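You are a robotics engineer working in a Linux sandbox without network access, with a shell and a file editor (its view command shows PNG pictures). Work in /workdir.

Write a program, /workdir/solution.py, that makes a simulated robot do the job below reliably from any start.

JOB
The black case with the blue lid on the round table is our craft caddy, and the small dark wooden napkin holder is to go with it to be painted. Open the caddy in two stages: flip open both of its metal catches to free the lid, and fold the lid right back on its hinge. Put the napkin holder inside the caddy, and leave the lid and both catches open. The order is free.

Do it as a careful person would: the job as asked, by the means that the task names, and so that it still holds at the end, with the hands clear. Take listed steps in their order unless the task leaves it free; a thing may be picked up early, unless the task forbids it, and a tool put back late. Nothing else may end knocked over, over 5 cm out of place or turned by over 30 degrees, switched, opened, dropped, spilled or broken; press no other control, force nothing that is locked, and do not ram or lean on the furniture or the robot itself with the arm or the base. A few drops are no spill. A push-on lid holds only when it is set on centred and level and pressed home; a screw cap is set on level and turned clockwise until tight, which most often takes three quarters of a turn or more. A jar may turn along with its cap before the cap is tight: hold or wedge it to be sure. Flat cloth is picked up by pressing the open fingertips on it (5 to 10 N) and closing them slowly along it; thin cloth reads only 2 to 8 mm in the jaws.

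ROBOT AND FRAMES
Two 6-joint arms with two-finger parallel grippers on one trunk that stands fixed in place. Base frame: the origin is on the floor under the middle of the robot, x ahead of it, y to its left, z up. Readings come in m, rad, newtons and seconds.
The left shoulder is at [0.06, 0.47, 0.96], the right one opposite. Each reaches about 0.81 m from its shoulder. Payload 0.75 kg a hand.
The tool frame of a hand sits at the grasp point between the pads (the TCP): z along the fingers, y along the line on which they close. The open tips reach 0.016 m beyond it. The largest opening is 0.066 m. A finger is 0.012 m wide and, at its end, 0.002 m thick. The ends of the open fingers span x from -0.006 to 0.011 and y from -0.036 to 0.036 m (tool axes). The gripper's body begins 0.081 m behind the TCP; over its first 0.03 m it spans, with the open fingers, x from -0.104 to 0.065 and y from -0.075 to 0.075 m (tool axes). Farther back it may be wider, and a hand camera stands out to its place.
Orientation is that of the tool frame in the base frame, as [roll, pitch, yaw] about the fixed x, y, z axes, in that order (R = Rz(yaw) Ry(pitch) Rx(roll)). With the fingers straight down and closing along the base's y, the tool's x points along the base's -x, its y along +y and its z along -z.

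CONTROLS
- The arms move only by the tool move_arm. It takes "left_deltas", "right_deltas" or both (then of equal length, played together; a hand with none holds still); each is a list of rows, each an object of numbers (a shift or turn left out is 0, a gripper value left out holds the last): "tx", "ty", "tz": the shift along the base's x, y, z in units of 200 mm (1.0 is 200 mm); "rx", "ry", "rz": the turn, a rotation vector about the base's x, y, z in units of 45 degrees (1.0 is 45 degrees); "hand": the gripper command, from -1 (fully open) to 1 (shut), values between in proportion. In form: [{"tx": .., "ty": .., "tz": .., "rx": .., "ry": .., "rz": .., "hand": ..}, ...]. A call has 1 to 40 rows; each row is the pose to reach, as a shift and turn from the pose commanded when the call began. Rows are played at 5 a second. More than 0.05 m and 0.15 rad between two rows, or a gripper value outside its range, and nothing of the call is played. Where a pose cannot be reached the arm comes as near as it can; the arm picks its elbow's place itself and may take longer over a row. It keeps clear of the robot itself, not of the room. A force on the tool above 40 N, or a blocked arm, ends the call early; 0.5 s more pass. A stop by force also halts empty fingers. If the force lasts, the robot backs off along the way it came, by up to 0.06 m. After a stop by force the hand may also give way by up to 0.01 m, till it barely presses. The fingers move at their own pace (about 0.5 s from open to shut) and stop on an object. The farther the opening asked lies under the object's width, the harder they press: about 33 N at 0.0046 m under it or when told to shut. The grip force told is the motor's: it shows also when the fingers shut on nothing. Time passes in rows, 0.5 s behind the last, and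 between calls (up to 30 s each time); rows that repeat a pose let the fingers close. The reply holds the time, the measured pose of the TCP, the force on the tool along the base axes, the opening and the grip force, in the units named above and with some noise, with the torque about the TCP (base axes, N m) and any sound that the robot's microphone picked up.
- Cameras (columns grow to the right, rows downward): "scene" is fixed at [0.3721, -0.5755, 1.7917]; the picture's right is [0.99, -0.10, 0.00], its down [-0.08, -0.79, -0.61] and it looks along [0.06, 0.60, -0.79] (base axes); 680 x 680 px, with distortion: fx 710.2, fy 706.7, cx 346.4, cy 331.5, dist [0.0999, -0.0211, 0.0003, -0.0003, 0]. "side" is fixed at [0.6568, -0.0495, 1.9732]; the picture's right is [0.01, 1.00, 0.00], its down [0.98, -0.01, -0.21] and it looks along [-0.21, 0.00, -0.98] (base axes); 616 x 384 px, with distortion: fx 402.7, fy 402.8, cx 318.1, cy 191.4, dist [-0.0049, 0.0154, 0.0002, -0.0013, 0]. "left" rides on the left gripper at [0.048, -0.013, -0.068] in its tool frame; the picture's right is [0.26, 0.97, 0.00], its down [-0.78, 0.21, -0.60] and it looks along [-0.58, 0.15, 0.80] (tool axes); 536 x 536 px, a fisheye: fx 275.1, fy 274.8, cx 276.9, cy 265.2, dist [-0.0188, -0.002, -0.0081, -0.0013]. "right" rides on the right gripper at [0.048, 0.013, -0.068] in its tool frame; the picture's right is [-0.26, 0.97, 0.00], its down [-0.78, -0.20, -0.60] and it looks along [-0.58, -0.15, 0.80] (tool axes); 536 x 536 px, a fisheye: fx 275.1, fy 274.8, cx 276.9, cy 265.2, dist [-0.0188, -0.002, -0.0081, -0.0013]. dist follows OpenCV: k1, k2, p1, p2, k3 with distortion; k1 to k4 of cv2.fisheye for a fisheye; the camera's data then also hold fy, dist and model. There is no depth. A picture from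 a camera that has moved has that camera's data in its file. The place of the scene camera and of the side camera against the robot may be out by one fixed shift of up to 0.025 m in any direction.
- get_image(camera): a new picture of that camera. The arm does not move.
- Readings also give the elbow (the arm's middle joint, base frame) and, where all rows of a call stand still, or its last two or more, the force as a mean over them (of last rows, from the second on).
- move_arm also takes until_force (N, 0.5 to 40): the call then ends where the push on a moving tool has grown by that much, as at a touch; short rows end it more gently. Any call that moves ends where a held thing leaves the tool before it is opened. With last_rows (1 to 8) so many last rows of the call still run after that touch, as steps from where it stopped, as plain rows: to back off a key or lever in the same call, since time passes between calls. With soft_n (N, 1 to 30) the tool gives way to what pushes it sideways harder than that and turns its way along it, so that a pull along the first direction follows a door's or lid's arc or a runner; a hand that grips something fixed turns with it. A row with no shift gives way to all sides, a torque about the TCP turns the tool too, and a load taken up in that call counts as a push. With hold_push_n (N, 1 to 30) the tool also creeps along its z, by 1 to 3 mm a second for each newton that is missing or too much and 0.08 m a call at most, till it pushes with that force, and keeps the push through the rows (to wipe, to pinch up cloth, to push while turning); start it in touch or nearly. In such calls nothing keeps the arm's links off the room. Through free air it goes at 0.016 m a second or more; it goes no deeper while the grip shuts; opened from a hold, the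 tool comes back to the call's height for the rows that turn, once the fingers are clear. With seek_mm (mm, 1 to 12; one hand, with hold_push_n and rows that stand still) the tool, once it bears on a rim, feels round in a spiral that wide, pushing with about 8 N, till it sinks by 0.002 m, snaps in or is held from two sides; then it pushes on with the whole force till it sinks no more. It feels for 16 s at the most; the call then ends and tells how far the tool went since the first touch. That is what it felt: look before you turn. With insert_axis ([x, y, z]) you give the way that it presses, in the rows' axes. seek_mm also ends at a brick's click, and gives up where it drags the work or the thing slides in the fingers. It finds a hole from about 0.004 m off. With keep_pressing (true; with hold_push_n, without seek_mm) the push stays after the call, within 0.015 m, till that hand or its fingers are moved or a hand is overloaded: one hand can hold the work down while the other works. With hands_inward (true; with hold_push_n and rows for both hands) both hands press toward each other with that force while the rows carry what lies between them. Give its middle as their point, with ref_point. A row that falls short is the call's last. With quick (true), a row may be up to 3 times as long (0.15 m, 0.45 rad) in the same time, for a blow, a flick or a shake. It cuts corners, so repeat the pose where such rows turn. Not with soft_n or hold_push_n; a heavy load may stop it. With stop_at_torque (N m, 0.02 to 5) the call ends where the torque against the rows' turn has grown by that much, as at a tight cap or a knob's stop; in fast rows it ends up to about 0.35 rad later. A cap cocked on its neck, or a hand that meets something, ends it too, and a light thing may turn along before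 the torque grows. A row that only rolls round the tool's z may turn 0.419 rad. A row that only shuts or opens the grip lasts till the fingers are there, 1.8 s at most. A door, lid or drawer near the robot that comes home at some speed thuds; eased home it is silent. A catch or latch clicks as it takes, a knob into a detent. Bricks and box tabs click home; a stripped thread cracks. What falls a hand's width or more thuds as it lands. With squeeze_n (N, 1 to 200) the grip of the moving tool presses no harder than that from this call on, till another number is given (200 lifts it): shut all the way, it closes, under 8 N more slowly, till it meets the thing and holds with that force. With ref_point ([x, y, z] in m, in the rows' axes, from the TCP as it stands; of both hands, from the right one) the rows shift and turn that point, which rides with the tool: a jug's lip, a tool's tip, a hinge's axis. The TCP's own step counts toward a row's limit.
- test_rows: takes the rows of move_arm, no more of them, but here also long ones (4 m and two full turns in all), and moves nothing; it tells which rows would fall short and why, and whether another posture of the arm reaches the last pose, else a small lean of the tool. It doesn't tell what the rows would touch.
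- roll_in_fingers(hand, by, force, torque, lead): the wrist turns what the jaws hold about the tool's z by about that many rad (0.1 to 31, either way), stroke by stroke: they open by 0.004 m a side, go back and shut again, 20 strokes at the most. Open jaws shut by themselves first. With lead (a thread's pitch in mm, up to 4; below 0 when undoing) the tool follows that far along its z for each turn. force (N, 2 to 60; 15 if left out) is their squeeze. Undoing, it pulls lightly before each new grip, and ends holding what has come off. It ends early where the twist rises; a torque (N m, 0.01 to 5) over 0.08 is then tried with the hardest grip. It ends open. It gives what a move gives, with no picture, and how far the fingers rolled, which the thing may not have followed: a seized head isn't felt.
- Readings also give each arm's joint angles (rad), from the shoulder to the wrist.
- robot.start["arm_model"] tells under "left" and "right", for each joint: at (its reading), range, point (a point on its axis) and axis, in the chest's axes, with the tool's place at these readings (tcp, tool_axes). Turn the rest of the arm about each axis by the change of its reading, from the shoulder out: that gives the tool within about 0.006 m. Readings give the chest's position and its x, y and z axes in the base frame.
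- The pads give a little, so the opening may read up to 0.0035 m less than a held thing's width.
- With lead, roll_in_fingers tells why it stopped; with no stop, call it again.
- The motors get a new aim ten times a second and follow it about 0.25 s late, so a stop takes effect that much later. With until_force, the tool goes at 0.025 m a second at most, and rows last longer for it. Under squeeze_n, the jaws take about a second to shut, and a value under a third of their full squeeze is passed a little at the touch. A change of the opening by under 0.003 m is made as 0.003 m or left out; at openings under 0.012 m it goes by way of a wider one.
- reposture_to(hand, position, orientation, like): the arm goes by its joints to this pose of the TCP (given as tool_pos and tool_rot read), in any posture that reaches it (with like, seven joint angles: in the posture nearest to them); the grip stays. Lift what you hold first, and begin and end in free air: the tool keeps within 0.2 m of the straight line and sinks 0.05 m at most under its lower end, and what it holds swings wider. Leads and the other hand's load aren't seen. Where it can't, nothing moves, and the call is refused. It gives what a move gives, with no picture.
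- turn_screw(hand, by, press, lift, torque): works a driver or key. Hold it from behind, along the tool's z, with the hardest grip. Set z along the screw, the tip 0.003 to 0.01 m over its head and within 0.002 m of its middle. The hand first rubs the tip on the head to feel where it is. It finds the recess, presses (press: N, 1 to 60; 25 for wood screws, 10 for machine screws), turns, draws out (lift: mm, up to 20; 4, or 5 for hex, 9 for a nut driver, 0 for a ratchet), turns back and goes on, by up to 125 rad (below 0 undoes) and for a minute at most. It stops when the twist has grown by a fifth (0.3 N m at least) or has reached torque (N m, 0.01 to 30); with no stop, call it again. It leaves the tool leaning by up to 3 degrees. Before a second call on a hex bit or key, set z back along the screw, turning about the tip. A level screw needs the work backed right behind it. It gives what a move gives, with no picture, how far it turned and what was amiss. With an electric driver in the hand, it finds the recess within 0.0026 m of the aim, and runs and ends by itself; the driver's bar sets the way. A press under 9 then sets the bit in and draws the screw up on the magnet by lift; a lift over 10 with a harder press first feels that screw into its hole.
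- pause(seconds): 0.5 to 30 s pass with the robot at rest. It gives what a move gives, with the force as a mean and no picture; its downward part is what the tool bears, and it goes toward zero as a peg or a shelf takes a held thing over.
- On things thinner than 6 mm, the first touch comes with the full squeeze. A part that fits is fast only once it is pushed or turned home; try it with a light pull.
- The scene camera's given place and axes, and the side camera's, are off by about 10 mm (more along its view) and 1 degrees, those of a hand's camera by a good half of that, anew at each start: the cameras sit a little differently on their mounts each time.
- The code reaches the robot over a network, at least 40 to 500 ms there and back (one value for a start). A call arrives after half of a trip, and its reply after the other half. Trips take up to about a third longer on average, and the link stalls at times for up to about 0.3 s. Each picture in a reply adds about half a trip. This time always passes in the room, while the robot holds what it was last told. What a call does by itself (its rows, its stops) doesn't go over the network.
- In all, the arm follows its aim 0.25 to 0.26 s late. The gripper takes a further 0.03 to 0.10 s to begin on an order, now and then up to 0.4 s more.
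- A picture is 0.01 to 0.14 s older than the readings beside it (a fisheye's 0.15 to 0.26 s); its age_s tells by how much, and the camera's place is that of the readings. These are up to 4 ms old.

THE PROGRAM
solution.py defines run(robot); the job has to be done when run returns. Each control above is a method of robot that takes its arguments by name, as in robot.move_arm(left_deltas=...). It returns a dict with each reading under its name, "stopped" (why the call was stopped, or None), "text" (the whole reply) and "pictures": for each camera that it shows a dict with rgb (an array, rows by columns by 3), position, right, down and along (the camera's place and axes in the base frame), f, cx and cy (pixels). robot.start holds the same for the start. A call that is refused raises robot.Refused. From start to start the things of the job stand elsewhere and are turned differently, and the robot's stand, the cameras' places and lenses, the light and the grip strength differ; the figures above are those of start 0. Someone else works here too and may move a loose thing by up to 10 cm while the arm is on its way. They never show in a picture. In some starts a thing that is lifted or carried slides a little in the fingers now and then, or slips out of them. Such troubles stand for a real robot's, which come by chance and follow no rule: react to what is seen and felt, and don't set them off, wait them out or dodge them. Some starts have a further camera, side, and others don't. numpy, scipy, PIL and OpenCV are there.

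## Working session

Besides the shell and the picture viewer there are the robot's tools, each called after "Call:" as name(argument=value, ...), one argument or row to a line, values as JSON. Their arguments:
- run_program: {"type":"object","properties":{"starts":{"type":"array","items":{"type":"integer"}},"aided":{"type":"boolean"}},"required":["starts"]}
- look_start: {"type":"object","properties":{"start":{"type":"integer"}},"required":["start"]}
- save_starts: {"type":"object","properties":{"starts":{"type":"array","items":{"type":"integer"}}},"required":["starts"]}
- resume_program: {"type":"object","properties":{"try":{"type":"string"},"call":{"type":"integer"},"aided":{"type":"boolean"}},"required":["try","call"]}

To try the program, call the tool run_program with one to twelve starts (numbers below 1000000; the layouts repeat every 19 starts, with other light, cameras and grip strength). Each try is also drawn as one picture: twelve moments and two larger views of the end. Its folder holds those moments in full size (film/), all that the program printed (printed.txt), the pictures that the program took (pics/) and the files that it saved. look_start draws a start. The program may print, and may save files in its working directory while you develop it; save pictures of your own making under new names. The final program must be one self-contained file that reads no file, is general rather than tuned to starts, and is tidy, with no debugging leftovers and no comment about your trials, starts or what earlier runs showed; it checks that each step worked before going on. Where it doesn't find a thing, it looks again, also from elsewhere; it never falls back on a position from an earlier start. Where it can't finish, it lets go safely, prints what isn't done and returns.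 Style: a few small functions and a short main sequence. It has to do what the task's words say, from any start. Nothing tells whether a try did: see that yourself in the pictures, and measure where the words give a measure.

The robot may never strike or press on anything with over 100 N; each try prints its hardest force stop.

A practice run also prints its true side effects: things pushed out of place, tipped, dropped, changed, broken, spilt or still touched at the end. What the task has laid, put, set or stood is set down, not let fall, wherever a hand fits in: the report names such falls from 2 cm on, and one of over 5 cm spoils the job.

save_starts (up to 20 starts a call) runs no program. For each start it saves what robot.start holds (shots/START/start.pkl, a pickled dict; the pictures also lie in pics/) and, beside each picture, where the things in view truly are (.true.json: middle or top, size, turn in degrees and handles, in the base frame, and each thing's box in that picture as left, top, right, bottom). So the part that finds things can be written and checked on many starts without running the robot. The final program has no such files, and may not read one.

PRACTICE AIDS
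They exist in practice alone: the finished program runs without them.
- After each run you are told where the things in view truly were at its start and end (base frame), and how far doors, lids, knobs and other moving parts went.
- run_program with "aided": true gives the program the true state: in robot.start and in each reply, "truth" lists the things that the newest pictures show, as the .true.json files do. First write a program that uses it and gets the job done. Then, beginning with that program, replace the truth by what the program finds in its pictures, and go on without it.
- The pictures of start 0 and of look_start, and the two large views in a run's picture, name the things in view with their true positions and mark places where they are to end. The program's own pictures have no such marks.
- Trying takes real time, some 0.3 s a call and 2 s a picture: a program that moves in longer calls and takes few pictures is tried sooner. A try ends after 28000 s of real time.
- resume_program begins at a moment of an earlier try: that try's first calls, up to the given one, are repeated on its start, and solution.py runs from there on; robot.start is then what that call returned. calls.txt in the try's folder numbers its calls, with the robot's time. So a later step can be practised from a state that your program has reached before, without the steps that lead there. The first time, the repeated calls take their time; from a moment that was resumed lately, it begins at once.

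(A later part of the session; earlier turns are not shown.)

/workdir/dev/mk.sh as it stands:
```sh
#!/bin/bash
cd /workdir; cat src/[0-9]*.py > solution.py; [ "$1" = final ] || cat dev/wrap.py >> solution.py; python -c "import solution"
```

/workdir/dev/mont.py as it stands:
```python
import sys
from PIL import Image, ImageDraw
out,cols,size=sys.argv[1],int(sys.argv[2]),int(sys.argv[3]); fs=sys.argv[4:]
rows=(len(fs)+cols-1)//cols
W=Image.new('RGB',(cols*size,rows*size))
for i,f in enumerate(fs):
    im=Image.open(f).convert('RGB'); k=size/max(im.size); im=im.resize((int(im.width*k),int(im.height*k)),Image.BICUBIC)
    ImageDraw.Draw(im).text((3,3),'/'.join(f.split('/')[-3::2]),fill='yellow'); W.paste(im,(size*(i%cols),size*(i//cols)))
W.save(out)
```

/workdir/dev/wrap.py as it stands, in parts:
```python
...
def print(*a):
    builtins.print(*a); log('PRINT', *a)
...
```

Call:
run_program(
  starts=[580,581,582,583,584,585,586,587,588,589,590,591],
)

```text
start 580: the program ran to its end; ended at 329 s after 138 calls; force stops 0; side effects: none; picture: runs/068_start580/film.png
truly, at the start (base frame, m): left catch of the tool box middle [0.45, -0.17, 0.987], turned to -0.0 degrees (shut 0.0, open 95.0); right catch of the tool box middle [0.674, -0.163, 0.987], turned to -0.0 degrees (shut 0.0, open 95.0); tool box lid middle [0.558, -0.056, 0.997], turned to -0.0 degrees (shut 0.0, open 105.0); napkin holder middle [0.529, 0.391, 0.867], turned -44.0 degrees; tool box middle [0.558, -0.055, 0.891], turned 2.0 degrees; blue reel of thread middle [0.468, -0.3, 0.85], turned 90.0 degrees
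truly, at the end (base frame, m): left catch of the tool box middle [0.427, -0.226, 0.93], turned to 95.0 degrees (shut 0.0, open 95.0); right catch of the tool box middle [0.651, -0.215, 0.93], turned to 95.0 degrees (shut 0.0, open 95.0); tool box lid middle [0.523, 0.118, 1.047], turned to 105.0 degrees (shut 0.0, open 105.0); napkin holder middle [0.606, -0.049, 0.871], turned -162.0 degrees; tool box middle [0.531, -0.056, 0.891], turned 3.0 degrees
truly, parts that move: left catch of the tool box turns from 0 (shut) to 95 (open) degrees: -0 at the start, -0 to 95 on the way, 95 at the end; right catch of the tool box turns from 0 (shut) to 95 (open) degrees: -0 at the start, -0 to 95 on the way, 95 at the end; tool box lid turns from 0 (shut) to 105 (open) degrees: -0 at the start, -0 to 105 on the way, 105 at the end

start 581: the program ran to its end; ended at 1674 s after 377 calls; force stops 0; side effects: napkin holder is still touched; picture: runs/068_start581/film.png
truly, at the start (base frame, m): left catch of the tool box middle [0.526, 0.053, 0.987], turned to -0.0 degrees (shut 0.0, open 95.0); right catch of the tool box middle [0.364, -0.102, 0.987], turned to -0.0 degrees (shut 0.0, open 95.0); tool box lid middle [0.521, -0.104, 0.997], turned to -0.0 degrees (shut 0.0, open 105.0); napkin holder middle [0.541, 0.234, 0.867], turned -49.0 degrees; tool box middle [0.522, -0.105, 0.891], turned -136.0 degrees; blue reel of thread middle [0.5, -0.469, 0.85], turned 90.0 degrees
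truly, at the end (base frame, m): left catch of the tool box middle [0.588, 0.067, 0.93], turned to 95.0 degrees (shut 0.0, open 95.0); right catch of the tool box middle [0.389, -0.035, 0.93], turned to 95.0 degrees (shut 0.0, open 95.0); tool box lid middle [0.643, -0.286, 1.047], turned to 105.0 degrees (shut 0.0, open 105.0); napkin holder middle [0.293, 0.47, 1.248], turned -175.0 degrees; tool box middle [0.563, -0.13, 0.891], turned -153.0 degrees
truly, parts that move: left catch of the tool box turns from 0 (shut) to 95 (open) degrees: -0 at the start, -0 to 95 on the way, 95 at the end; right catch of the tool box turns from 0 (shut) to 95 (open) degrees: -0 at the start, -0 to 95 on the way, 95 at the end; tool box lid turns from 0 (shut) to 105 (open) degrees: -0 at the start, -0 to 105 on the way, 105 at the end
Setback: the fingers missed the napkin holder.
Setback: the napkin holder is not to be seen.
Setback: the napkin holder is not to be seen.
Setback: the napkin holder is not where it was.
Setback: the napkin holder is out of reach.
Setback: the napkin holder is not to be seen.
Setback: the napkin holder is not to be seen.
Setback: the napkin holder is not to be seen.
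Not done: the napkin holder is not in the caddy.
Setback: the caddy is out of reach.
Setback: the caddy is out of reach.
Setback: the caddy is out of reach.
Setback: the caddy is out of reach.
Setback: the caddy is out of reach.
Not done: the caddy is not back in its place.

start 582: the program ran to its end; ended at 247 s after 94 calls; force stops 0; side effects: none; picture: runs/068_start582/film.png
truly, at the start (base frame, m): left catch of the tool box middle [0.412, 0.116, 0.987], turned to -0.0 degrees (shut 0.0, open 95.0); right catch of the tool box middle [0.369, -0.104, 0.987], turned to -0.0 degrees (shut 0.0, open 95.0); tool box lid middle [0.499, -0.016, 0.997], turned to -0.0 degrees (shut 0.0, open 105.0); napkin holder middle [0.484, 0.289, 0.867], turned 15.0 degrees; tool box middle [0.5, -0.016, 0.891], turned -101.0 degrees; blue reel of thread middle [0.461, -0.4, 0.85], turned 90.0 degrees
truly, at the end (base frame, m): left catch of the tool box middle [0.369, 0.126, 0.93], turned to 95.0 degrees (shut 0.0, open 95.0); right catch of the tool box middle [0.327, -0.094, 0.93], turned to 95.0 degrees (shut 0.0, open 95.0); tool box lid middle [0.681, -0.048, 1.047], turned to 105.0 degrees (shut 0.0, open 105.0); napkin holder middle [0.529, -0.024, 0.871], turned -72.0 degrees; tool box middle [0.509, -0.015, 0.891], turned -101.0 degrees
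truly, parts that move: left catch of the tool box turns from 0 (shut) to 95 (open) degrees: -0 at the start, -0 to 95 on the way, 95 at the end; right catch of the tool box turns from 0 (shut) to 95 (open) degrees: -0 at the start, -0 to 95 on the way, 95 at the end; tool box lid turns from 0 (shut) to 105 (open) degrees: -0 at the start, -0 to 105 on the way, 105 at the end

start 583: the program ran to its end; ended at 345 s after 139 calls; force stops 0; side effects: none; picture: runs/068_start583/film.png
truly, at the start (base frame, m): left catch of the tool box middle [0.384, 0.051, 0.987], turned to -0.0 degrees (shut 0.0, open 95.0); right catch of the tool box middle [0.508, -0.136, 0.987], turned to -0.0 degrees (shut 0.0, open 95.0); tool box lid middle [0.538, 0.018, 0.997], turned to -0.0 degrees (shut 0.0, open 105.0); napkin holder middle [0.569, 0.329, 0.867], turned 118.0 degrees; tool box middle [0.539, 0.019, 0.891], turned -56.0 degrees; blue reel of thread middle [0.5, -0.325, 0.85], turned 90.0 degrees
truly, at the end (base frame, m): left catch of the tool box middle [0.323, 0.068, 0.93], turned to 95.0 degrees (shut 0.0, open 95.0); right catch of the tool box middle [0.4, -0.142, 0.93], turned to 95.0 degrees (shut 0.0, open 95.0); tool box lid middle [0.68, 0.08, 1.047], turned to 105.0 degrees (shut 0.0, open 105.0); napkin holder middle [0.52, 0.069, 0.871], turned 109.0 degrees; tool box middle [0.516, 0.02, 0.891], turned -70.0 degrees
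truly, parts that move: left catch of the tool box turns from 0 (shut) to 95 (open) degrees: -0 at the start, -0 to 95 on the way, 95 at the end; right catch of the tool box turns from 0 (shut) to 95 (open) degrees: -0 at the start, -0 to 95 on the way, 95 at the end; tool box lid turns from 0 (shut) to 105 (open) degrees: -0 at the start, -0 to 105 on the way, 105 at the end

start 584: the program ran to its end; ended at 380 s after 152 calls; force stops 0; side effects: none; picture: runs/068_start584/film.png
truly, at the start (base frame, m): left catch of the tool box middle [0.395, -0.038, 0.987], turned to -0.0 degrees (shut 0.0, open 95.0); right catch of the tool box middle [0.617, -0.01, 0.987], turned to -0.0 degrees (shut 0.0, open 95.0); tool box lid middle [0.492, 0.086, 0.997], turned to -0.0 degrees (shut 0.0, open 105.0); napkin holder middle [0.573, 0.325, 0.867], turned -168.0 degrees; tool box middle [0.492, 0.087, 0.891], turned 7.0 degrees; blue reel of thread middle [0.5, -0.369, 0.85], turned 90.0 degrees
truly, at the end (base frame, m): left catch of the tool box middle [0.422, -0.102, 0.93], turned to 95.0 degrees (shut 0.0, open 95.0); right catch of the tool box middle [0.634, -0.03, 0.93], turned to 95.0 degrees (shut 0.0, open 95.0); tool box lid middle [0.418, 0.255, 1.047], turned to 105.0 degrees (shut 0.0, open 105.0); napkin holder middle [0.476, 0.099, 0.871], turned 34.0 degrees; tool box middle [0.474, 0.089, 0.891], turned 19.0 degrees
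truly, parts that move: left catch of the tool box turns from 0 (shut) to 95 (open) degrees: -0 at the start, -0 to 95 on the way, 95 at the end; right catch of the tool box turns from 0 (shut) to 95 (open) degrees: -0 at the start, -0 to 95 on the way, 95 at the end; tool box lid turns from 0 (shut) to 105 (open) degrees: -0 at the start, -0 to 105 on the way, 105 at the end

start 585: the program ran to its end; ended at 231 s after 116 calls; force stops 0; side effects: none; picture: runs/068_start585/film.png
truly, at the start (base frame, m): left catch of the tool box middle [0.52, -0.121, 0.987], turned to -0.0 degrees (shut 0.0, open 95.0); right catch of the tool box middle [0.533, -0.345, 0.987], turned to -0.0 degrees (shut 0.0, open 95.0); tool box lid middle [0.637, -0.226, 0.997], turned to -0.0 degrees (shut 0.0, open 105.0); napkin holder middle [0.423, 0.143, 0.867], turned 110.0 degrees; tool box middle [0.638, -0.226, 0.891], turned -87.0 degrees; blue reel of thread middle [0.5, -0.564, 0.85], turned 90.0 degrees; table window left curtain middle [0.603, 0.716, 1.288], slid to 0.0 (shut 0.0, open 0.2)
truly, at the end (base frame, m): left catch of the tool box middle [0.47, -0.124, 0.93], turned to 95.0 degrees (shut 0.0, open 95.0); right catch of the tool box middle [0.486, -0.348, 0.93], turned to 95.0 degrees (shut 0.0, open 95.0); tool box lid middle [0.816, -0.212, 1.047], turned to 105.0 degrees (shut 0.0, open 105.0); napkin holder middle [0.667, -0.22, 0.871], turned 63.0 degrees; tool box middle [0.642, -0.224, 0.891], turned -86.0 degrees; table window left curtain middle [0.603, 0.716, 1.288], slid to 0.0 (shut 0.0, open 0.2)
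truly, parts that move: left catch of the tool box turns from 0 (shut) to 95 (open) degrees: -0 at the start, -0 to 95 on the way, 95 at the end; right catch of the tool box turns from 0 (shut) to 95 (open) degrees: -0 at the start, -0 to 95 on the way, 95 at the end; tool box lid turns from 0 (shut) to 105 (open) degrees: -0 at the start, -0 to 105 on the way, 105 at the end; table window left curtain slides from 0 (shut) to 200 (open) mm: 0 at the start, 0 to 0 on the way, 0 at the end

start 586: the program ran to its end; ended at 396 s after 156 calls; force stops 1, the hardest at 40 N; side effects: none; picture: runs/068_start586/film.png
truly, at the start (base frame, m): left catch of the tool box middle [0.601, -0.047, 0.987], turned to -0.0 degrees (shut 0.0, open 95.0); right catch of the tool box middle [0.378, -0.056, 0.987], turned to -0.0 degrees (shut 0.0, open 95.0); tool box lid middle [0.494, -0.162, 0.997], turned to -0.0 degrees (shut 0.0, open 105.0); napkin holder middle [0.548, 0.33, 0.867], turned 4.0 degrees; tool box middle [0.494, -0.163, 0.891], turned -178.0 degrees; blue reel of thread middle [0.5, -0.415, 0.85], turned 90.0 degrees
truly, at the end (base frame, m): left catch of the tool box middle [0.601, 0.006, 0.93], turned to 95.0 degrees (shut 0.0, open 95.0); right catch of the tool box middle [0.377, -0.003, 0.93], turned to 95.0 degrees (shut 0.0, open 95.0); tool box lid middle [0.502, -0.337, 1.047], turned to 105.0 degrees (shut 0.0, open 105.0); napkin holder middle [0.505, -0.183, 0.871], turned -178.0 degrees; tool box middle [0.495, -0.163, 0.891], turned -178.0 degrees
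truly, parts that move: left catch of the tool box turns from 0 (shut) to 95 (open) degrees: -0 at the start, -0 to 95 on the way, 95 at the end; right catch of the tool box turns from 0 (shut) to 95 (open) degrees: -0 at the start, -0 to 95 on the way, 95 at the end; tool box lid turns from 0 (shut) to 105 (open) degrees: -0 at the start, -0 to 105 on the way, 105 at the end

start 587: the program ran to its end; ended at 365 s after 146 calls; force stops 0; side effects: none; picture: runs/068_start587/film.png
truly, at the start (base frame, m): left catch of the tool box middle [0.684, 0.144, 0.987], turned to -0.0 degrees (shut 0.0, open 95.0); right catch of the tool box middle [0.462, 0.111, 0.987], turned to -0.0 degrees (shut 0.0, open 95.0); tool box lid middle [0.589, 0.018, 0.997], turned to -0.0 degrees (shut 0.0, open 105.0); napkin holder middle [0.491, 0.253, 0.867], turned 178.0 degrees; tool box middle [0.589, 0.017, 0.891], turned -172.0 degrees; blue reel of thread middle [0.5, -0.429, 0.85], turned 90.0 degrees; table window left curtain middle [0.603, 0.716, 1.288], slid to 0.0 (shut 0.0, open 0.2)
truly, at the end (base frame, m): left catch of the tool box middle [0.698, 0.187, 0.93], turned to 95.0 degrees (shut 0.0, open 95.0); right catch of the tool box middle [0.474, 0.183, 0.93], turned to 95.0 degrees (shut 0.0, open 95.0); tool box lid middle [0.591, -0.154, 1.047], turned to 105.0 degrees (shut 0.0, open 105.0); napkin holder middle [0.528, 0.002, 0.871], turned -179.0 degrees; tool box middle [0.588, 0.021, 0.891], turned -179.0 degrees
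truly, parts that move: left catch of the tool box turns from 0 (shut) to 95 (open) degrees: -0 at the start, -0 to 95 on the way, 95 at the end; right catch of the tool box turns from 0 (shut) to 95 (open) degrees: -0 at the start, -0 to 95 on the way, 95 at the end; tool box lid turns from 0 (shut) to 105 (open) degrees: -0 at the start, -0 to 105 on the way, 105 at the end; table window left curtain slides from 0 (shut) to 200 (open) mm: 0 at the start, 0 to 0 on the way, 0 at the end

start 588: the program ran to its end; ended at 384 s after 160 calls; force stops 0; side effects: none; picture: runs/068_start588/film.png
truly, at the start (base frame, m): left catch of the tool box middle [0.621, 0.055, 0.987], turned to -0.0 degrees (shut 0.0, open 95.0); right catch of the tool box middle [0.454, -0.095, 0.987], turned to -0.0 degrees (shut 0.0, open 95.0); tool box lid middle [0.611, -0.102, 0.997], turned to -0.0 degrees (shut 0.0, open 105.0); napkin holder middle [0.475, 0.3, 0.867], turned 103.0 degrees; tool box middle [0.612, -0.103, 0.891], turned -138.0 degrees; blue reel of thread middle [0.5, -0.429, 0.85], turned 90.0 degrees
truly, at the end (base frame, m): left catch of the tool box middle [0.609, 0.084, 0.93], turned to 95.0 degrees (shut 0.0, open 95.0); right catch of the tool box middle [0.411, -0.021, 0.93], turned to 95.0 degrees (shut 0.0, open 95.0); tool box lid middle [0.67, -0.268, 1.047], turned to 105.0 degrees (shut 0.0, open 105.0); napkin holder middle [0.615, -0.099, 0.871], turned 43.0 degrees; tool box middle [0.587, -0.113, 0.891], turned -152.0 degrees
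truly, parts that move: left catch of the tool box turns from 0 (shut) to 95 (open) degrees: -0 at the start, -0 to 95 on the way, 95 at the end; right catch of the tool box turns from 0 (shut) to 95 (open) degrees: -0 at the start, -0 to 95 on the way, 95 at the end; tool box lid turns from 0 (shut) to 105 (open) degrees: -0 at the start, -0 to 105 on the way, 105 at the end
Setback: the napkin holder has to be gripped anew.

start 589: the program ran to its end; ended at 329 s after 123 calls; force stops 0; side effects: none; picture: runs/068_start589/film.png
truly, at the start (base frame, m): left catch of the tool box middle [0.378, -0.231, 0.987], turned to -0.0 degrees (shut 0.0, open 95.0); right catch of the tool box middle [0.594, -0.289, 0.987], turned to -0.0 degrees (shut 0.0, open 95.0); tool box lid middle [0.515, -0.153, 0.997], turned to -0.0 degrees (shut 0.0, open 105.0); napkin holder middle [0.511, 0.102, 0.867], turned -57.0 degrees; tool box middle [0.515, -0.152, 0.891], turned -15.0 degrees; blue reel of thread middle [0.5, -0.522, 0.85], turned 90.0 degrees
truly, at the end (base frame, m): left catch of the tool box middle [0.368, -0.275, 0.93], turned to 95.0 degrees (shut 0.0, open 95.0); right catch of the tool box middle [0.583, -0.337, 0.93], turned to 95.0 degrees (shut 0.0, open 95.0); tool box lid middle [0.57, 0.02, 1.047], turned to 105.0 degrees (shut 0.0, open 105.0); napkin holder middle [0.599, -0.142, 0.871], turned 164.0 degrees; tool box middle [0.521, -0.148, 0.891], turned -16.0 degrees
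truly, parts that move: left catch of the tool box turns from 0 (shut) to 95 (open) degrees: -0 at the start, -0 to 95 on the way, 95 at the end; right catch of the tool box turns from 0 (shut) to 95 (open) degrees: -0 at the start, -0 to 95 on the way, 95 at the end; tool box lid turns from 0 (shut) to 105 (open) degrees: -0 at the start, -0 to 105 on the way, 105 at the end

start 590: the program ran to its end; ended at 383 s after 134 calls; force stops 0; side effects: none; picture: runs/068_start590/film.png
truly, at the start (base frame, m): left catch of the tool box middle [0.399, -0.153, 0.987], turned to -0.0 degrees (shut 0.0, open 95.0); right catch of the tool box middle [0.62, -0.189, 0.987], turned to -0.0 degrees (shut 0.0, open 95.0); tool box lid middle [0.527, -0.062, 0.997], turned to -0.0 degrees (shut 0.0, open 105.0); napkin holder middle [0.563, 0.248, 0.867], turned -100.0 degrees; tool box middle [0.527, -0.061, 0.891], turned -9.0 degrees
truly, at the end (base frame, m): left catch of the tool box middle [0.365, -0.201, 0.93], turned to 95.0 degrees (shut 0.0, open 95.0); right catch of the tool box middle [0.586, -0.236, 0.93], turned to 95.0 degrees (shut 0.0, open 95.0); tool box lid middle [0.528, 0.116, 1.047], turned to 105.0 degrees (shut 0.0, open 105.0); napkin holder middle [0.487, -0.056, 0.871], turned -25.0 degrees; tool box middle [0.501, -0.056, 0.891], turned -9.0 degrees
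truly, parts that move: left catch of the tool box turns from 0 (shut) to 95 (open) degrees: -0 at the start, -0 to 95 on the way, 95 at the end; right catch of the tool box turns from 0 (shut) to 95 (open) degrees: -0 at the start, -0 to 95 on the way, 95 at the end; tool box lid turns from 0 (shut) to 105 (open) degrees: -0 at the start, -0 to 105 on the way, 105 at the end

start 591: the program ran to its end; ended at 372 s after 149 calls; force stops 0; side effects: none; picture: runs/068_start591/film.png
truly, at the start (base frame, m): left catch of the tool box middle [0.562, 0.134, 0.987], turned to -0.0 degrees (shut 0.0, open 95.0); right catch of the tool box middle [0.352, 0.055, 0.987], turned to -0.0 degrees (shut 0.0, open 95.0); tool box lid middle [0.496, -0.009, 0.997], turned to -0.0 degrees (shut 0.0, open 105.0); napkin holder middle [0.516, 0.269, 0.867], turned -104.0 degrees; tool box middle [0.496, -0.01, 0.891], turned -159.0 degrees; blue reel of thread middle [0.5, -0.378, 0.85], turned 90.0 degrees
truly, at the end (base frame, m): left catch of the tool box middle [0.512, 0.183, 0.93], turned to 95.0 degrees (shut 0.0, open 95.0); right catch of the tool box middle [0.303, 0.103, 0.93], turned to 95.0 degrees (shut 0.0, open 95.0); tool box lid middle [0.529, -0.174, 1.047], turned to 105.0 degrees (shut 0.0, open 105.0); napkin holder middle [0.453, -0.038, 0.871], turned -8.0 degrees; tool box middle [0.467, -0.011, 0.891], turned -159.0 degrees
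truly, parts that move: left catch of the tool box turns from 0 (shut) to 95 (open) degrees: -0 at the start, -0 to 95 on the way, 95 at the end; right catch of the tool box turns from 0 (shut) to 95 (open) degrees: -0 at the start, -0 to 95 on the way, 95 at the end; tool box lid turns from 0 (shut) to 105 (open) degrees: -0 at the start, -0 to 105 on the way, 105 at the end
```

View /workdir/runs/068_start581/film.png

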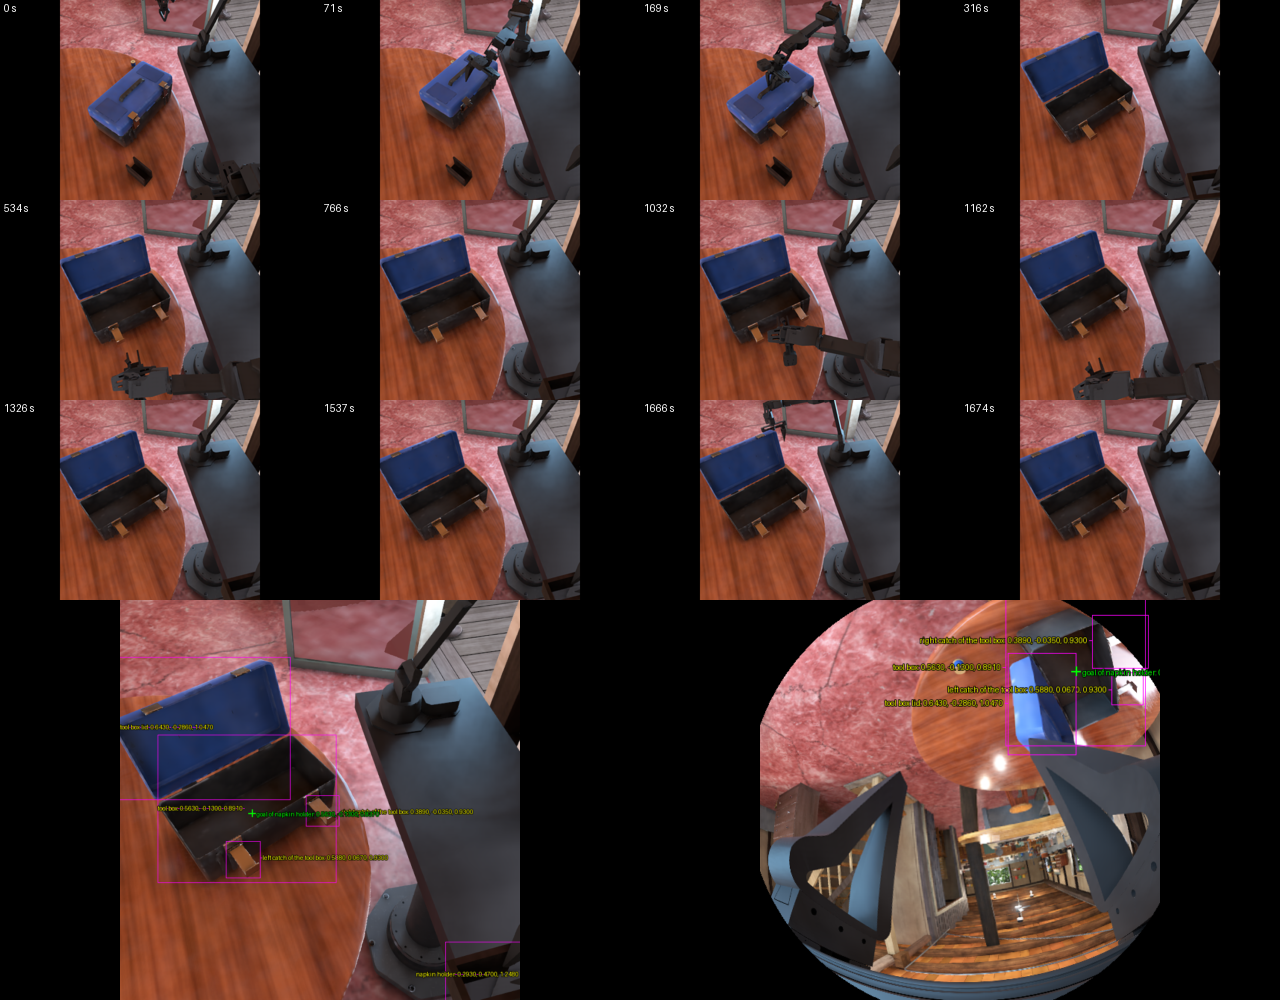

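```bash
cd /workdir/runs/068_start581; ls pics | grep png | tr '\n' ' ' | cut -c1-2500; echo; ls film; sed -n 85,150p calls.txt | tr '\n' ';'
```

```text
000_left.png 000_right.png 000_scene.png 000_side.png 001_scene.png 002_side.png 011_right.png 012_scene.png 013_scene.png 016_scene.png 017_right.png 024_scene.png 028_scene.png 032_scene.png 033_right.png 041_scene.png 042_scene.png 043_right.png 046_scene.png 047_right.png 053_scene.png 054_right.png 055_scene.png 057_scene.png 058_right.png 066_scene.png 067_scene.png 068_right.png 070_scene.png 071_right.png 077_scene.png 078_right.png 079_scene.png 080_scene.png 083_scene.png 084_right.png 091_scene.png 095_scene.png 098_scene.png 099_right.png 113_scene.png 114_side.png 115_scene.png 116_scene.png 117_scene.png 119_left.png 128_scene.png 129_scene.png 130_side.png 133_left.png 135_left.png 139_left.png 143_right.png 147_left.png 150_scene.png 153_right.png 154_side.png 157_right.png 161_left.png 163_left.png 167_left.png 169_left.png 173_right.png 175_right.png 176_scene.png 177_scene.png 178_side.png 182_left.png 184_left.png 187_left.png 190_right.png 194_left.png 196_scene.png 198_right.png 199_side.png 201_right.png 205_left.png 207_left.png 210_left.png 212_left.png 216_right.png 218_right.png 219_scene.png 220_scene.png 221_side.png 224_left.png 226_left.png 228_left.png 232_right.png 235_left.png 237_scene.png 240_right.png 241_side.png 244_right.png 248_left.png 250_left.png 252_left.png 253_scene.png 254_scene.png 255_side.png 257_left.png 259_left.png 261_left.png 264_right.png 269_left.png 271_scene.png 274_right.png 275_side.png 278_right.png 282_left.png 284_left.png 286_left.png 288_left.png 289_scene.png 290_scene.png 291_side.png 293_left.png 295_left.png 297_left.png 301_right.png 304_left.png 307_scene.png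 309_right.png 310_side.png 313_right.png 317_left.png 319_left.png 321_left.png 323_left.png 326_right.png 330_right.png 331_scene.png 332_scene.png 333_side.png 336_left.png 338_left.png 340_left.png 343_right.png 346_left.png 349_scene.png 353_right.png 354_side.png 356_right.png 359_left.png 361_left.png 364_left.png 366_left.png 369_right.png 371_right.png 372_scene.png 373_scene.png 374_side.png 377_left.png 379_left.png 381_left.png 384_right.png 387_left.png 390_scene.png 393_right.png 394_side.png 396_right.png 399_left.png 401_left.png 403_left.png 406_left.png 409_right.png 411_right.png 412_scene.png 413_scene.png 414_scene.png 415_scene.png 416_scene.png 

00_0s.png
01_71s.png
02_169s.png
03_316s.png
04_534s.png
05_766s.png
06_1032s.png
07_1162s.png
08_1326s.png
09_1537s.png
10_1666s.png
11_1674s.png
85 181.0 s move_arm;86 181.2 s get_image;87 181.7 s get_image;88 183.4 s move_arm;89 184.4 s move_arm;90 186.1 s move_arm;91 187.2 s move_arm;92 188.7 s move_arm;93 190.2 s move_arm;94 194.3 s move_arm;95 195.8 s move_arm;96 198.3 s move_arm;97 200.4 s move_arm;98 207.7 s move_arm;99 207.9 s get_image;100 208.2 s get_image;101 208.5 s get_image;102 209.0 s get_image;103 209.5 s get_image;104 217.1 s move_arm;105 217.3 s get_image;106 220.7 s move_arm;107 222.2 s move_arm;108 224.5 s move_arm;109 226.0 s move_arm;110 232.1 s move_arm;111 233.3 s move_arm;112 233.5 s get_image;113 234.0 s get_image;114 234.5 s get_image;115 236.7 s move_arm;116 241.6 s move_arm;117 241.8 s get_image;118 245.8 s move_arm;119 245.9 s get_image;120 255.7 s move_arm;121 263.3 s move_arm;122 263.5 s get_image;123 270.6 s move_arm;124 279.2 s move_arm;125 279.4 s get_image;126 288.8 s move_arm;127 295.3 s move_arm;128 295.5 s get_image;129 315.4 s move_arm;130 315.6 s get_image;131 325.5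 s move_arm;132 328.5 s move_arm;133 328.7 s get_image;134 340.7 s get_image;135 345.5 s move_arm;136 345.7 s get_image;137 367.3 s move_arm;138 373.8 s move_arm;139 374.0 s get_image;140 378.3 s move_arm;141 378.4 s get_image;142 401.1 s move_arm;143 408.2 s move_arm;144 408.4 s get_image;145 415.3 s move_arm;146 415.4 s get_image;147 435.3 s move_arm;148 444.2 s move_arm;149 444.4 s get_image;150 453.4 s move_arm;
```

```bash
cd /workdir/dev; P=/workdir/runs/068_start581/pics; ./py mont.py /workdir/view/a.png 3 480 $P/117_scene.png $P/119_left.png $P/128_scene.png $P/130_side.png $P/133_left.png /workdir/runs/068_start581/film/04_534s.png
```

```text
(no output)
```

View /workdir/view/a.png

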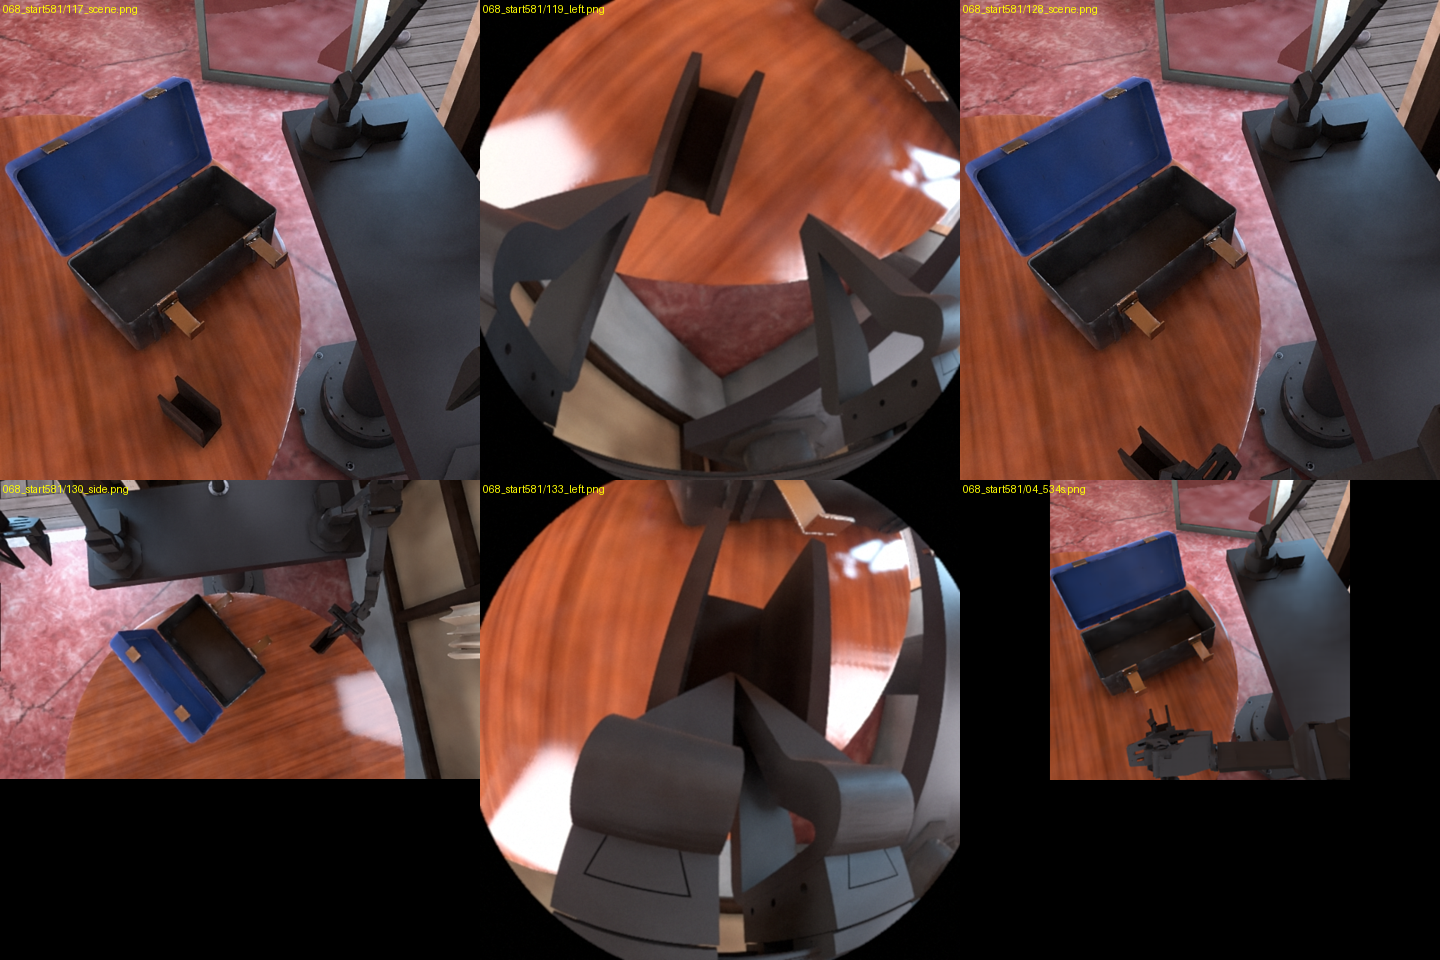

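```bash
cd /workdir; cat > solution.py <<'EOF'
def run(robot):
    print(robot.start['text'][:600])
    for c in ('left', 'scene'):
        r = robot.get_image(camera=c)
    print([x for x in r['truth'] if 'napkin' in x['name']])
EOF
```

```text
(no output)
```

Call:
resume_program(
  try="068_start581",
  call=106,
  aided=true,
)

```text
start 581: the program ran to its end; ended at 221 s after 2 calls; force stops 0; side effects: none; picture: runs/069_start581/film.png
truly, at the start (base frame, m): left catch of the tool box middle [0.526, 0.053, 0.987], turned to -0.0 degrees (shut 0.0, open 95.0); right catch of the tool box middle [0.364, -0.102, 0.987], turned to -0.0 degrees (shut 0.0, open 95.0); tool box lid middle [0.521, -0.104, 0.997], turned to -0.0 degrees (shut 0.0, open 105.0); napkin holder middle [0.541, 0.234, 0.867], turned -49.0 degrees; tool box middle [0.522, -0.105, 0.891], turned -136.0 degrees; blue reel of thread middle [0.5, -0.469, 0.85], turned 90.0 degrees
truly, at the end (base frame, m): left catch of the tool box middle [0.524, 0.096, 0.93], turned to 95.0 degrees (shut 0.0, open 95.0); right catch of the tool box middle [0.338, -0.029, 0.93], turned to 95.0 degrees (shut 0.0, open 95.0); tool box lid middle [0.62, -0.248, 1.047], turned to 105.0 degrees (shut 0.0, open 105.0); napkin holder middle [0.561, 0.318, 0.867], turned -52.0 degrees; tool box middle [0.523, -0.103, 0.891], turned -146.0 degrees
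truly, parts that move: left catch of the tool box turns from 0 (shut) to 95 (open) degrees: -0 at the start, -0 to 95 on the way, 95 at the end; right catch of the tool box turns from 0 (shut) to 95 (open) degrees: -0 at the start, -0 to 95 on the way, 95 at the end; tool box lid turns from 0 (shut) to 105 (open) degrees: -0 at the start, -0 to 105 on the way, 105 at the end
time: 220.7
left_tool_pos: [0.5245, 0.3564, 0.9187]
left_tool_rot: [-3.101, -0.766, -0.953]
left_ft_force: [3.0, -0.6, 5.4]
left_ft_torque: [-0.03, 0.18, -0.23]
left_width: 0.0399
left_grip_force: 0.0
left_joint angles: [0.014, 0.253, 0.0, 1.932, 1.016, 0.682, 1.485]
left_elbow: [0.1931, 0.4681, 1.2351]
right_tool_pos: [0.2738, -0.4718, 1.305]
right_tool_rot: [-3.072, 0.592, -3.039]
right_ft_force: [6.2, -1.8, 13.9]
right_ft_torque: [0.08, 0.12, 0.05]
right_width: 0.0658
right_grip_force: 0.0
right_joint angles: [0.009, -0.531, 0.0, 1.271, -0.019, 1.806, -0.082]
right_elbow: [-0.04, -0.4713, 1
[{'name': 'napkin holder', 'centre': [0.561, 0.318, 0.867], 'size': [0.1, 0.05, 0.075], 'yaw': -52.0, 'tilt': 0, 'foot_top_z': [0.83, 0.905]}]
```

Call:
resume_program(
  try="068_start581",
  call=108,
  aided=true,
)

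```text
start 581: the program ran to its end; ended at 225 s after 2 calls; force stops 0; side effects: napkin holder is still touched; picture: runs/070_start581/film.png
truly, at the start (base frame, m): left catch of the tool box middle [0.526, 0.053, 0.987], turned to -0.0 degrees (shut 0.0, open 95.0); right catch of the tool box middle [0.364, -0.102, 0.987], turned to -0.0 degrees (shut 0.0, open 95.0); tool box lid middle [0.521, -0.104, 0.997], turned to -0.0 degrees (shut 0.0, open 105.0); napkin holder middle [0.541, 0.234, 0.867], turned -49.0 degrees; tool box middle [0.522, -0.105, 0.891], turned -136.0 degrees; blue reel of thread middle [0.5, -0.469, 0.85], turned 90.0 degrees
truly, at the end (base frame, m): left catch of the tool box middle [0.524, 0.096, 0.93], turned to 95.0 degrees (shut 0.0, open 95.0); right catch of the tool box middle [0.338, -0.029, 0.93], turned to 95.0 degrees (shut 0.0, open 95.0); tool box lid middle [0.62, -0.248, 1.047], turned to 105.0 degrees (shut 0.0, open 105.0); napkin holder middle [0.577, 0.305, 0.867], turned -52.0 degrees; tool box middle [0.523, -0.103, 0.891], turned -146.0 degrees
truly, parts that move: left catch of the tool box turns from 0 (shut) to 95 (open) degrees: -0 at the start, -0 to 95 on the way, 95 at the end; right catch of the tool box turns from 0 (shut) to 95 (open) degrees: -0 at the start, -0 to 95 on the way, 95 at the end; tool box lid turns from 0 (shut) to 105 (open) degrees: -0 at the start, -0 to 105 on the way, 105 at the end
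time: 224.5
left_tool_pos: [0.5595, 0.326, 0.9106]
left_tool_rot: [-3.051, -0.829, -0.968]
left_ft_force: [-19.2, 8.1, 26.4]
left_ft_torque: [-0.31, 0.65, -0.5]
left_width: 0.022
left_grip_force: 0.0
left_joint angles: [0.082, 0.354, 0.0, 1.843, 1.148, 0.597, 1.414]
left_elbow: [0.2191, 0.4571, 1.2211]
right_tool_pos: [0.2737, -0.4718, 1.3051]
right_tool_rot: [-3.07, 0.592, -3.039]
right_ft_force: [6.1, -1.7, 13.7]
right_ft_torque: [0.08, 0.12, 0.04]
right_width: 0.0658
right_grip_force: 0.0
right_joint angles: [0.009, -0.531, 0.0, 1.271, -0.019, 1.806, -0.082]
right_elbow: [-0.041, -0.4713, 1
[{'name': 'napkin holder', 'centre': [0.577, 0.305, 0.867], 'size': [0.1, 0.05, 0.075], 'yaw': -52.0, 'tilt': 0, 'foot_top_z': [0.83, 0.905]}]
```

```bash
cd /workdir; dev/mk.sh final; ls runs | tail -3; ls runs/069*/pics runs/070*/pics | tail -30
```

```text
068_start591
069_start581
070_start581
runs/069_start581/pics:
129_left.json
129_left.png
130_scene.json
130_scene.png

runs/070_start581/pics:
132_left.json
132_left.png
133_scene.json
133_scene.png
```

```bash
cd /workdir; cat runs/*/printed.txt | grep -E "^(Setback|Not)" | sort | uniq -c | sort -rn | head -30; grep -l "caddy has been moved" runs/*/printed.txt | tr '\n' ' '; echo; grep -l "not where it was" runs/*/printed.txt | tr '\n' ' '; echo; grep -l "missed the napkin" runs/*/printed.txt | tr '\n' ' '; echo; grep -n -A14 "^def pick_path" src/3_planning.py; grep -n -A22 "^def find_nearby" src/*.py; grep -n -A22 "^def find_in_hand" src/*.py
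```

```text
     46 Setback: the right arm is blocked.
     45 Setback: a catch stays shut.
     38 Setback: the napkin holder is not to be seen.
     35 Setback: the napkin holder is out of reach.
     27 Setback: a catch isn't right open.
     26 Setback: the fingers missed the napkin holder.
     19 Setback: the napkin holder slipped out of the fingers.
     19 Setback: the lid isn't right back.
     14 Setback: the napkin holder has slid in the fingers.
     12 Setback: the napkin holder is not where it was.
     12 Setback: the caddy didn't come along.
     11 Not done: the napkin holder is not in the caddy.
     10 Setback: a catch is out of reach.
      9 Setback: the hand doesn't see the caddy where it should be.
      8 Setback: the caddy is out of reach.
      7 Not done: open_catches failed.
      6 Not done: the lid and the napkin holder.
      5 Setback: the other hand missed the napkin holder.
      4 Setback: the napkin holder doesn't get down to the ground.
      3 Setback: the caddy is not to be seen.
      3 Not done: stow_holder failed.
      3 Not done: a catch, the lid and the napkin holder.
      2 Setback: the napkin holder has to be gripped anew.
      2 Setback: the lid is out of reach.
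      2 Not done: the caddy is not back in its place.
      1 Setback: the inside of the caddy is out of reach.
      1 Setback: the caddy isn't back in its place.
      1 Setback: the caddy has been moved.
      1 Not made sure: that both catches are still right open.
      1 Not done: open_catch failed.
runs/047_start306/printed.txt 
runs/020_start2/printed.txt runs/020_start3/printed.txt runs/033_start79/printed.txt runs/068_start581/printed.txt 
runs/014_start0/printed.txt runs/026_start32/printed.txt runs/027_start60/printed.txt runs/047_start308/printed.txt runs/047_start309/printed.txt runs/047_start313/printed.txt runs/049_start316/printed.txt runs/052_start336/printed.txt runs/052_start338/printed.txt runs/053_start336/printed.txt runs/054_start437/printed.txt runs/054_start440/printed.txt runs/057_start450/printed.txt runs/068_start581/printed.txt 
442:def pick_path(holder, grip, slant=0):
443-    """A look from above, and three poses going in on the plate, slanting in from its outside."""
444-    outward = np.cross(grip[:3, 1] * np.sign(grip[1, 1] * grip[1, 3]), grip[:3, 2])
445-    tool = holder @ spin(outward, slant, grip[:3, 3]) @ grip
446-    axis, lean = np.cross(UP, tool[:3, 2]) + 1e-9, np.degrees(np.arccos(np.clip(-tool[2, 2], -1, 1)))
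447-    look = spin(axis / norm(axis), lean / 2, tool[:3, 3]) @ tool
448-    return np.array([look @ shift(-0.105 * UP), *tool @ shift(np.outer((-0.06, -0.016, 0), UP))])
449-
450-
451-def plan_lift(scene, side, tool, load):
452-    """Off the table; and aside first, if the holder stands close to something or under a catch."""
453-    aside = grid(*[np.linspace(-0.06, 0.06, 7)] * 2, [0])
454-    paths = shift(aside[:, None] * [[0.4], [1], [1]] + np.outer((0.003, 0.006, 0.03), UP)) @ tool
455-    lack = np.maximum(0.045 - distance(apply(paths @ load, HOLDER_POINTS), scene.blocks(-1)).min(2), 0)
456-    dislike = 100 * lack.sum(1) + 20 * norm(aside, axis=1) + 50 * np.maximum(0.08 - from_edge(paths[:, 1] @ load), 0)
src/2_models.py:273:def find_nearby(picture, shape, T, rise):
src/2_models.py-274-    """Pose and match of the holder's shape, expected near T and at most rise above or below it."""
src/2_models.py-275-    moves = shift(grid(*[np.arange(-r, r + 1e-6, 0.003) for r in (0.036, 0.036, rise)]))
src/2_models.py-276-    guesses = [picture.search("tint", shape, spin(UP, turn, T[:3, 3]) @ T, moves, 4) for turn in range(-8, 9, 4)]
src/2_models.py-277-    return best_fit(picture, shape, guesses, spread(*[0.04] * 3, *[0.01] * 3))
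src/2_models.py-278-
src/2_models.py-279-
src/2_models.py-280-def find_lying(picture, point):
src/2_models.py-281-    """Pose and match of the holder, resting on any of its sides near that point of the ground."""
src/2_models.py-282-    guesses = []
src/2_models.py-283-    for moves, turns in (slides(0.08, 0.004), range(0, 360, 12)), (slides(0.024, 0.003), range(6, 360, 12)):
src/2_models.py-284-        guesses += [picture.search("tint", HOLDER, shift(point) @ spin(UP, turn) @ rest, moves, 3)
src/2_models.py-285-                    for rest in RESTS for turn in turns]
src/2_models.py-286-        T, match = best_fit(picture, HOLDER, guesses, spread(0.03, 0.03, 0.15, 0.01, 0.01, 0.008))
src/2_models.py-287-        guesses, point = [T], [*apply(T, HOLDER_MIDDLE)[:2], point[2]]
src/2_models.py-288-    return T, match * min(1, 2 * picture.shows(apply(T, HOLDER_POINTS)).mean())
src/2_models.py-289-
src/2_models.py-290-
src/2_models.py-291-def find_in_hand(picture, tool, T):
src/2_models.py-292-    """Pose and match of the holder, thought to be at T. It may have slid and swung, or be held by its other plate."""
src/2_models.py-293-    steps = np.arange(-0.018, 0.019, 0.003)
src/2_models.py-294-    moves = tool @ shift(grid(steps, [0], steps)) @ inv(tool)
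src/2_models.py-295-    loads = inv(tool) @ T @ shift(np.outer((0, 2), V * apply(inv(T) @ tool, TIP)))
src/2_models.py:291:def find_in_hand(picture, tool, T):
src/2_models.py-292-    """Pose and match of the holder, thought to be at T. It may have slid and swung, or be held by its other plate."""
src/2_models.py-293-    steps = np.arange(-0.018, 0.019, 0.003)
src/2_models.py-294-    moves = tool @ shift(grid(steps, [0], steps)) @ inv(tool)
src/2_models.py-295-    loads = inv(tool) @ T @ shift(np.outer((0, 2), V * apply(inv(T) @ tool, TIP)))
src/2_models.py-296-    guesses = [picture.search("tint", HOLDER, tool @ spin(V, angle, TIP) @ shift(out * UP) @ load, moves, 5)
src/2_models.py-297-               for load, angle, out in product(loads, range(-56, 57, 8), (-0.01, 0.012))]
src/2_models.py-298-    return best_fit(picture, HOLDER, guesses, spread(0.01, 0.2, 0.01, 0.012, 0.001, 0.012))
src/2_models.py-299-
src/2_models.py-300-
src/2_models.py-301-def find_clutter(picture):
src/2_models.py-302-    """Middles of small deep blue things, such as reels, that stand free on the table."""
src/2_models.py-303-    cells = grid(np.linspace(0.36, 0.8, 111), np.arange(-0.66, 0.5, 0.004), [TABLE + 0.02]).reshape(111, -1, 3)
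src/2_models.py-304-    brightness = np.exp(-picture.see("dark", cells) / 60)
src/2_models.py-305-    labels, count = label(picture.see("blue", cells) > np.maximum(40, 0.32 * brightness))
src/2_models.py-306-    blobs = [cells[labels == k + 1] for k in range(count)]
src/2_models.py-307-    return [blob.mean(0) for blob in blobs if 8 < len(blob) < 200 and picture.shows(blob).all()]
```

```bash
cd /workdir/dev; ./py mont.py /workdir/view/a.png 4 400 ../runs/069_start581/pics/*.png ../runs/070_start581/pics/*.png
```

```text
(no output)
```

View /workdir/view/a.png

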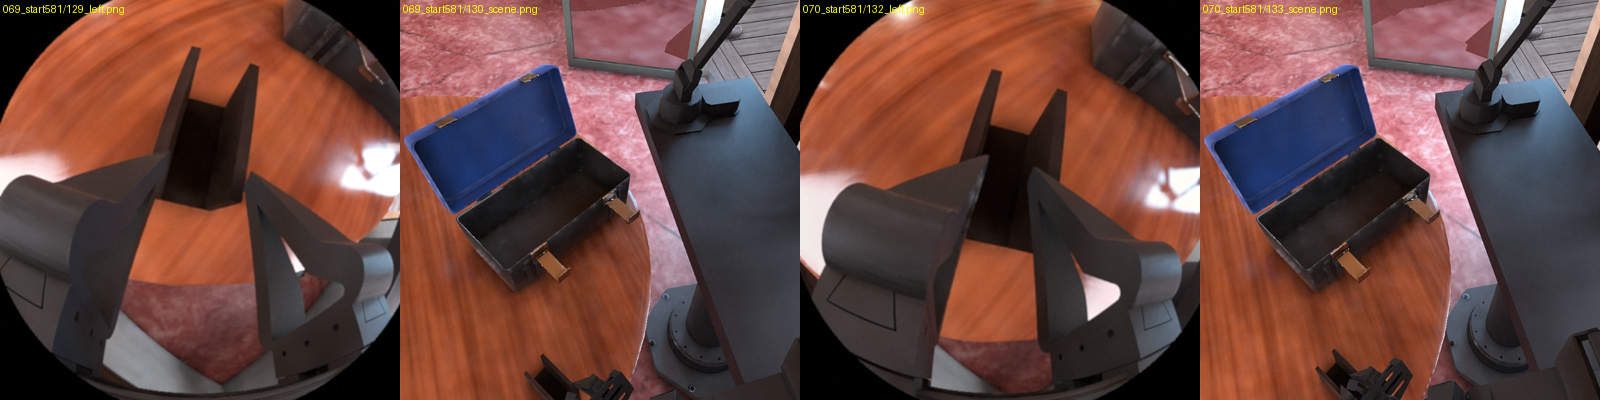

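```bash
cd /workdir; cat > solution.py <<'EOF'
def run(robot):
    print(robot.start['text'][:200])
    r = robot.get_image(camera='left')
    print([x for x in r['truth'] if 'napkin' in x['name']])
EOF
```

```text
(no output)
```

Call:
resume_program(
  try="068_start581",
  call=104,
  aided=true,
)

```text
start 581: the program ran to its end; ended at 217 s after 1 calls; force stops 0; side effects: none; picture: runs/071_start581/film.png
truly, at the start (base frame, m): left catch of the tool box middle [0.526, 0.053, 0.987], turned to -0.0 degrees (shut 0.0, open 95.0); right catch of the tool box middle [0.364, -0.102, 0.987], turned to -0.0 degrees (shut 0.0, open 95.0); tool box lid middle [0.521, -0.104, 0.997], turned to -0.0 degrees (shut 0.0, open 105.0); napkin holder middle [0.541, 0.234, 0.867], turned -49.0 degrees; tool box middle [0.522, -0.105, 0.891], turned -136.0 degrees; blue reel of thread middle [0.5, -0.469, 0.85], turned 90.0 degrees
truly, at the end (base frame, m): left catch of the tool box middle [0.524, 0.096, 0.93], turned to 95.0 degrees (shut 0.0, open 95.0); right catch of the tool box middle [0.338, -0.029, 0.93], turned to 95.0 degrees (shut 0.0, open 95.0); tool box lid middle [0.62, -0.248, 1.047], turned to 105.0 degrees (shut 0.0, open 105.0); napkin holder middle [0.561, 0.318, 0.867], turned -52.0 degrees; tool box middle [0.523, -0.103, 0.891], turned -146.0 degrees
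truly, parts that move: left catch of the tool box turns from 0 (shut) to 95 (open) degrees: -0 at the start, -0 to 95 on the way, 95 at the end; right catch of the tool box turns from 0 (shut) to 95 (open) degrees: -0 at the start, -0 to 95 on the way, 95 at the end; tool box lid turns from 0 (shut) to 105 (open) degrees: -0 at the start, -0 to 105 on the way, 105 at the end
time: 217.1
left_tool_pos: [0.5077, 0.3065, 0.9711]
left_tool_rot: [-3.141, -0.387, -0.867]
left_ft_force: [3.1, 0.2, 5.9]
left_ft_torque: [0.22, 0.36, -0.14]
left_width: 0.0661
left_grip_force: 0.0
l
[{'name': 'napkin holder', 'centre': [0.554, 0.29, 0.868], 'size': [0.1, 0.05, 0.075], 'yaw': -51.0, 'tilt': 0, 'foot_top_z': [0.83, 0.905]}]
```

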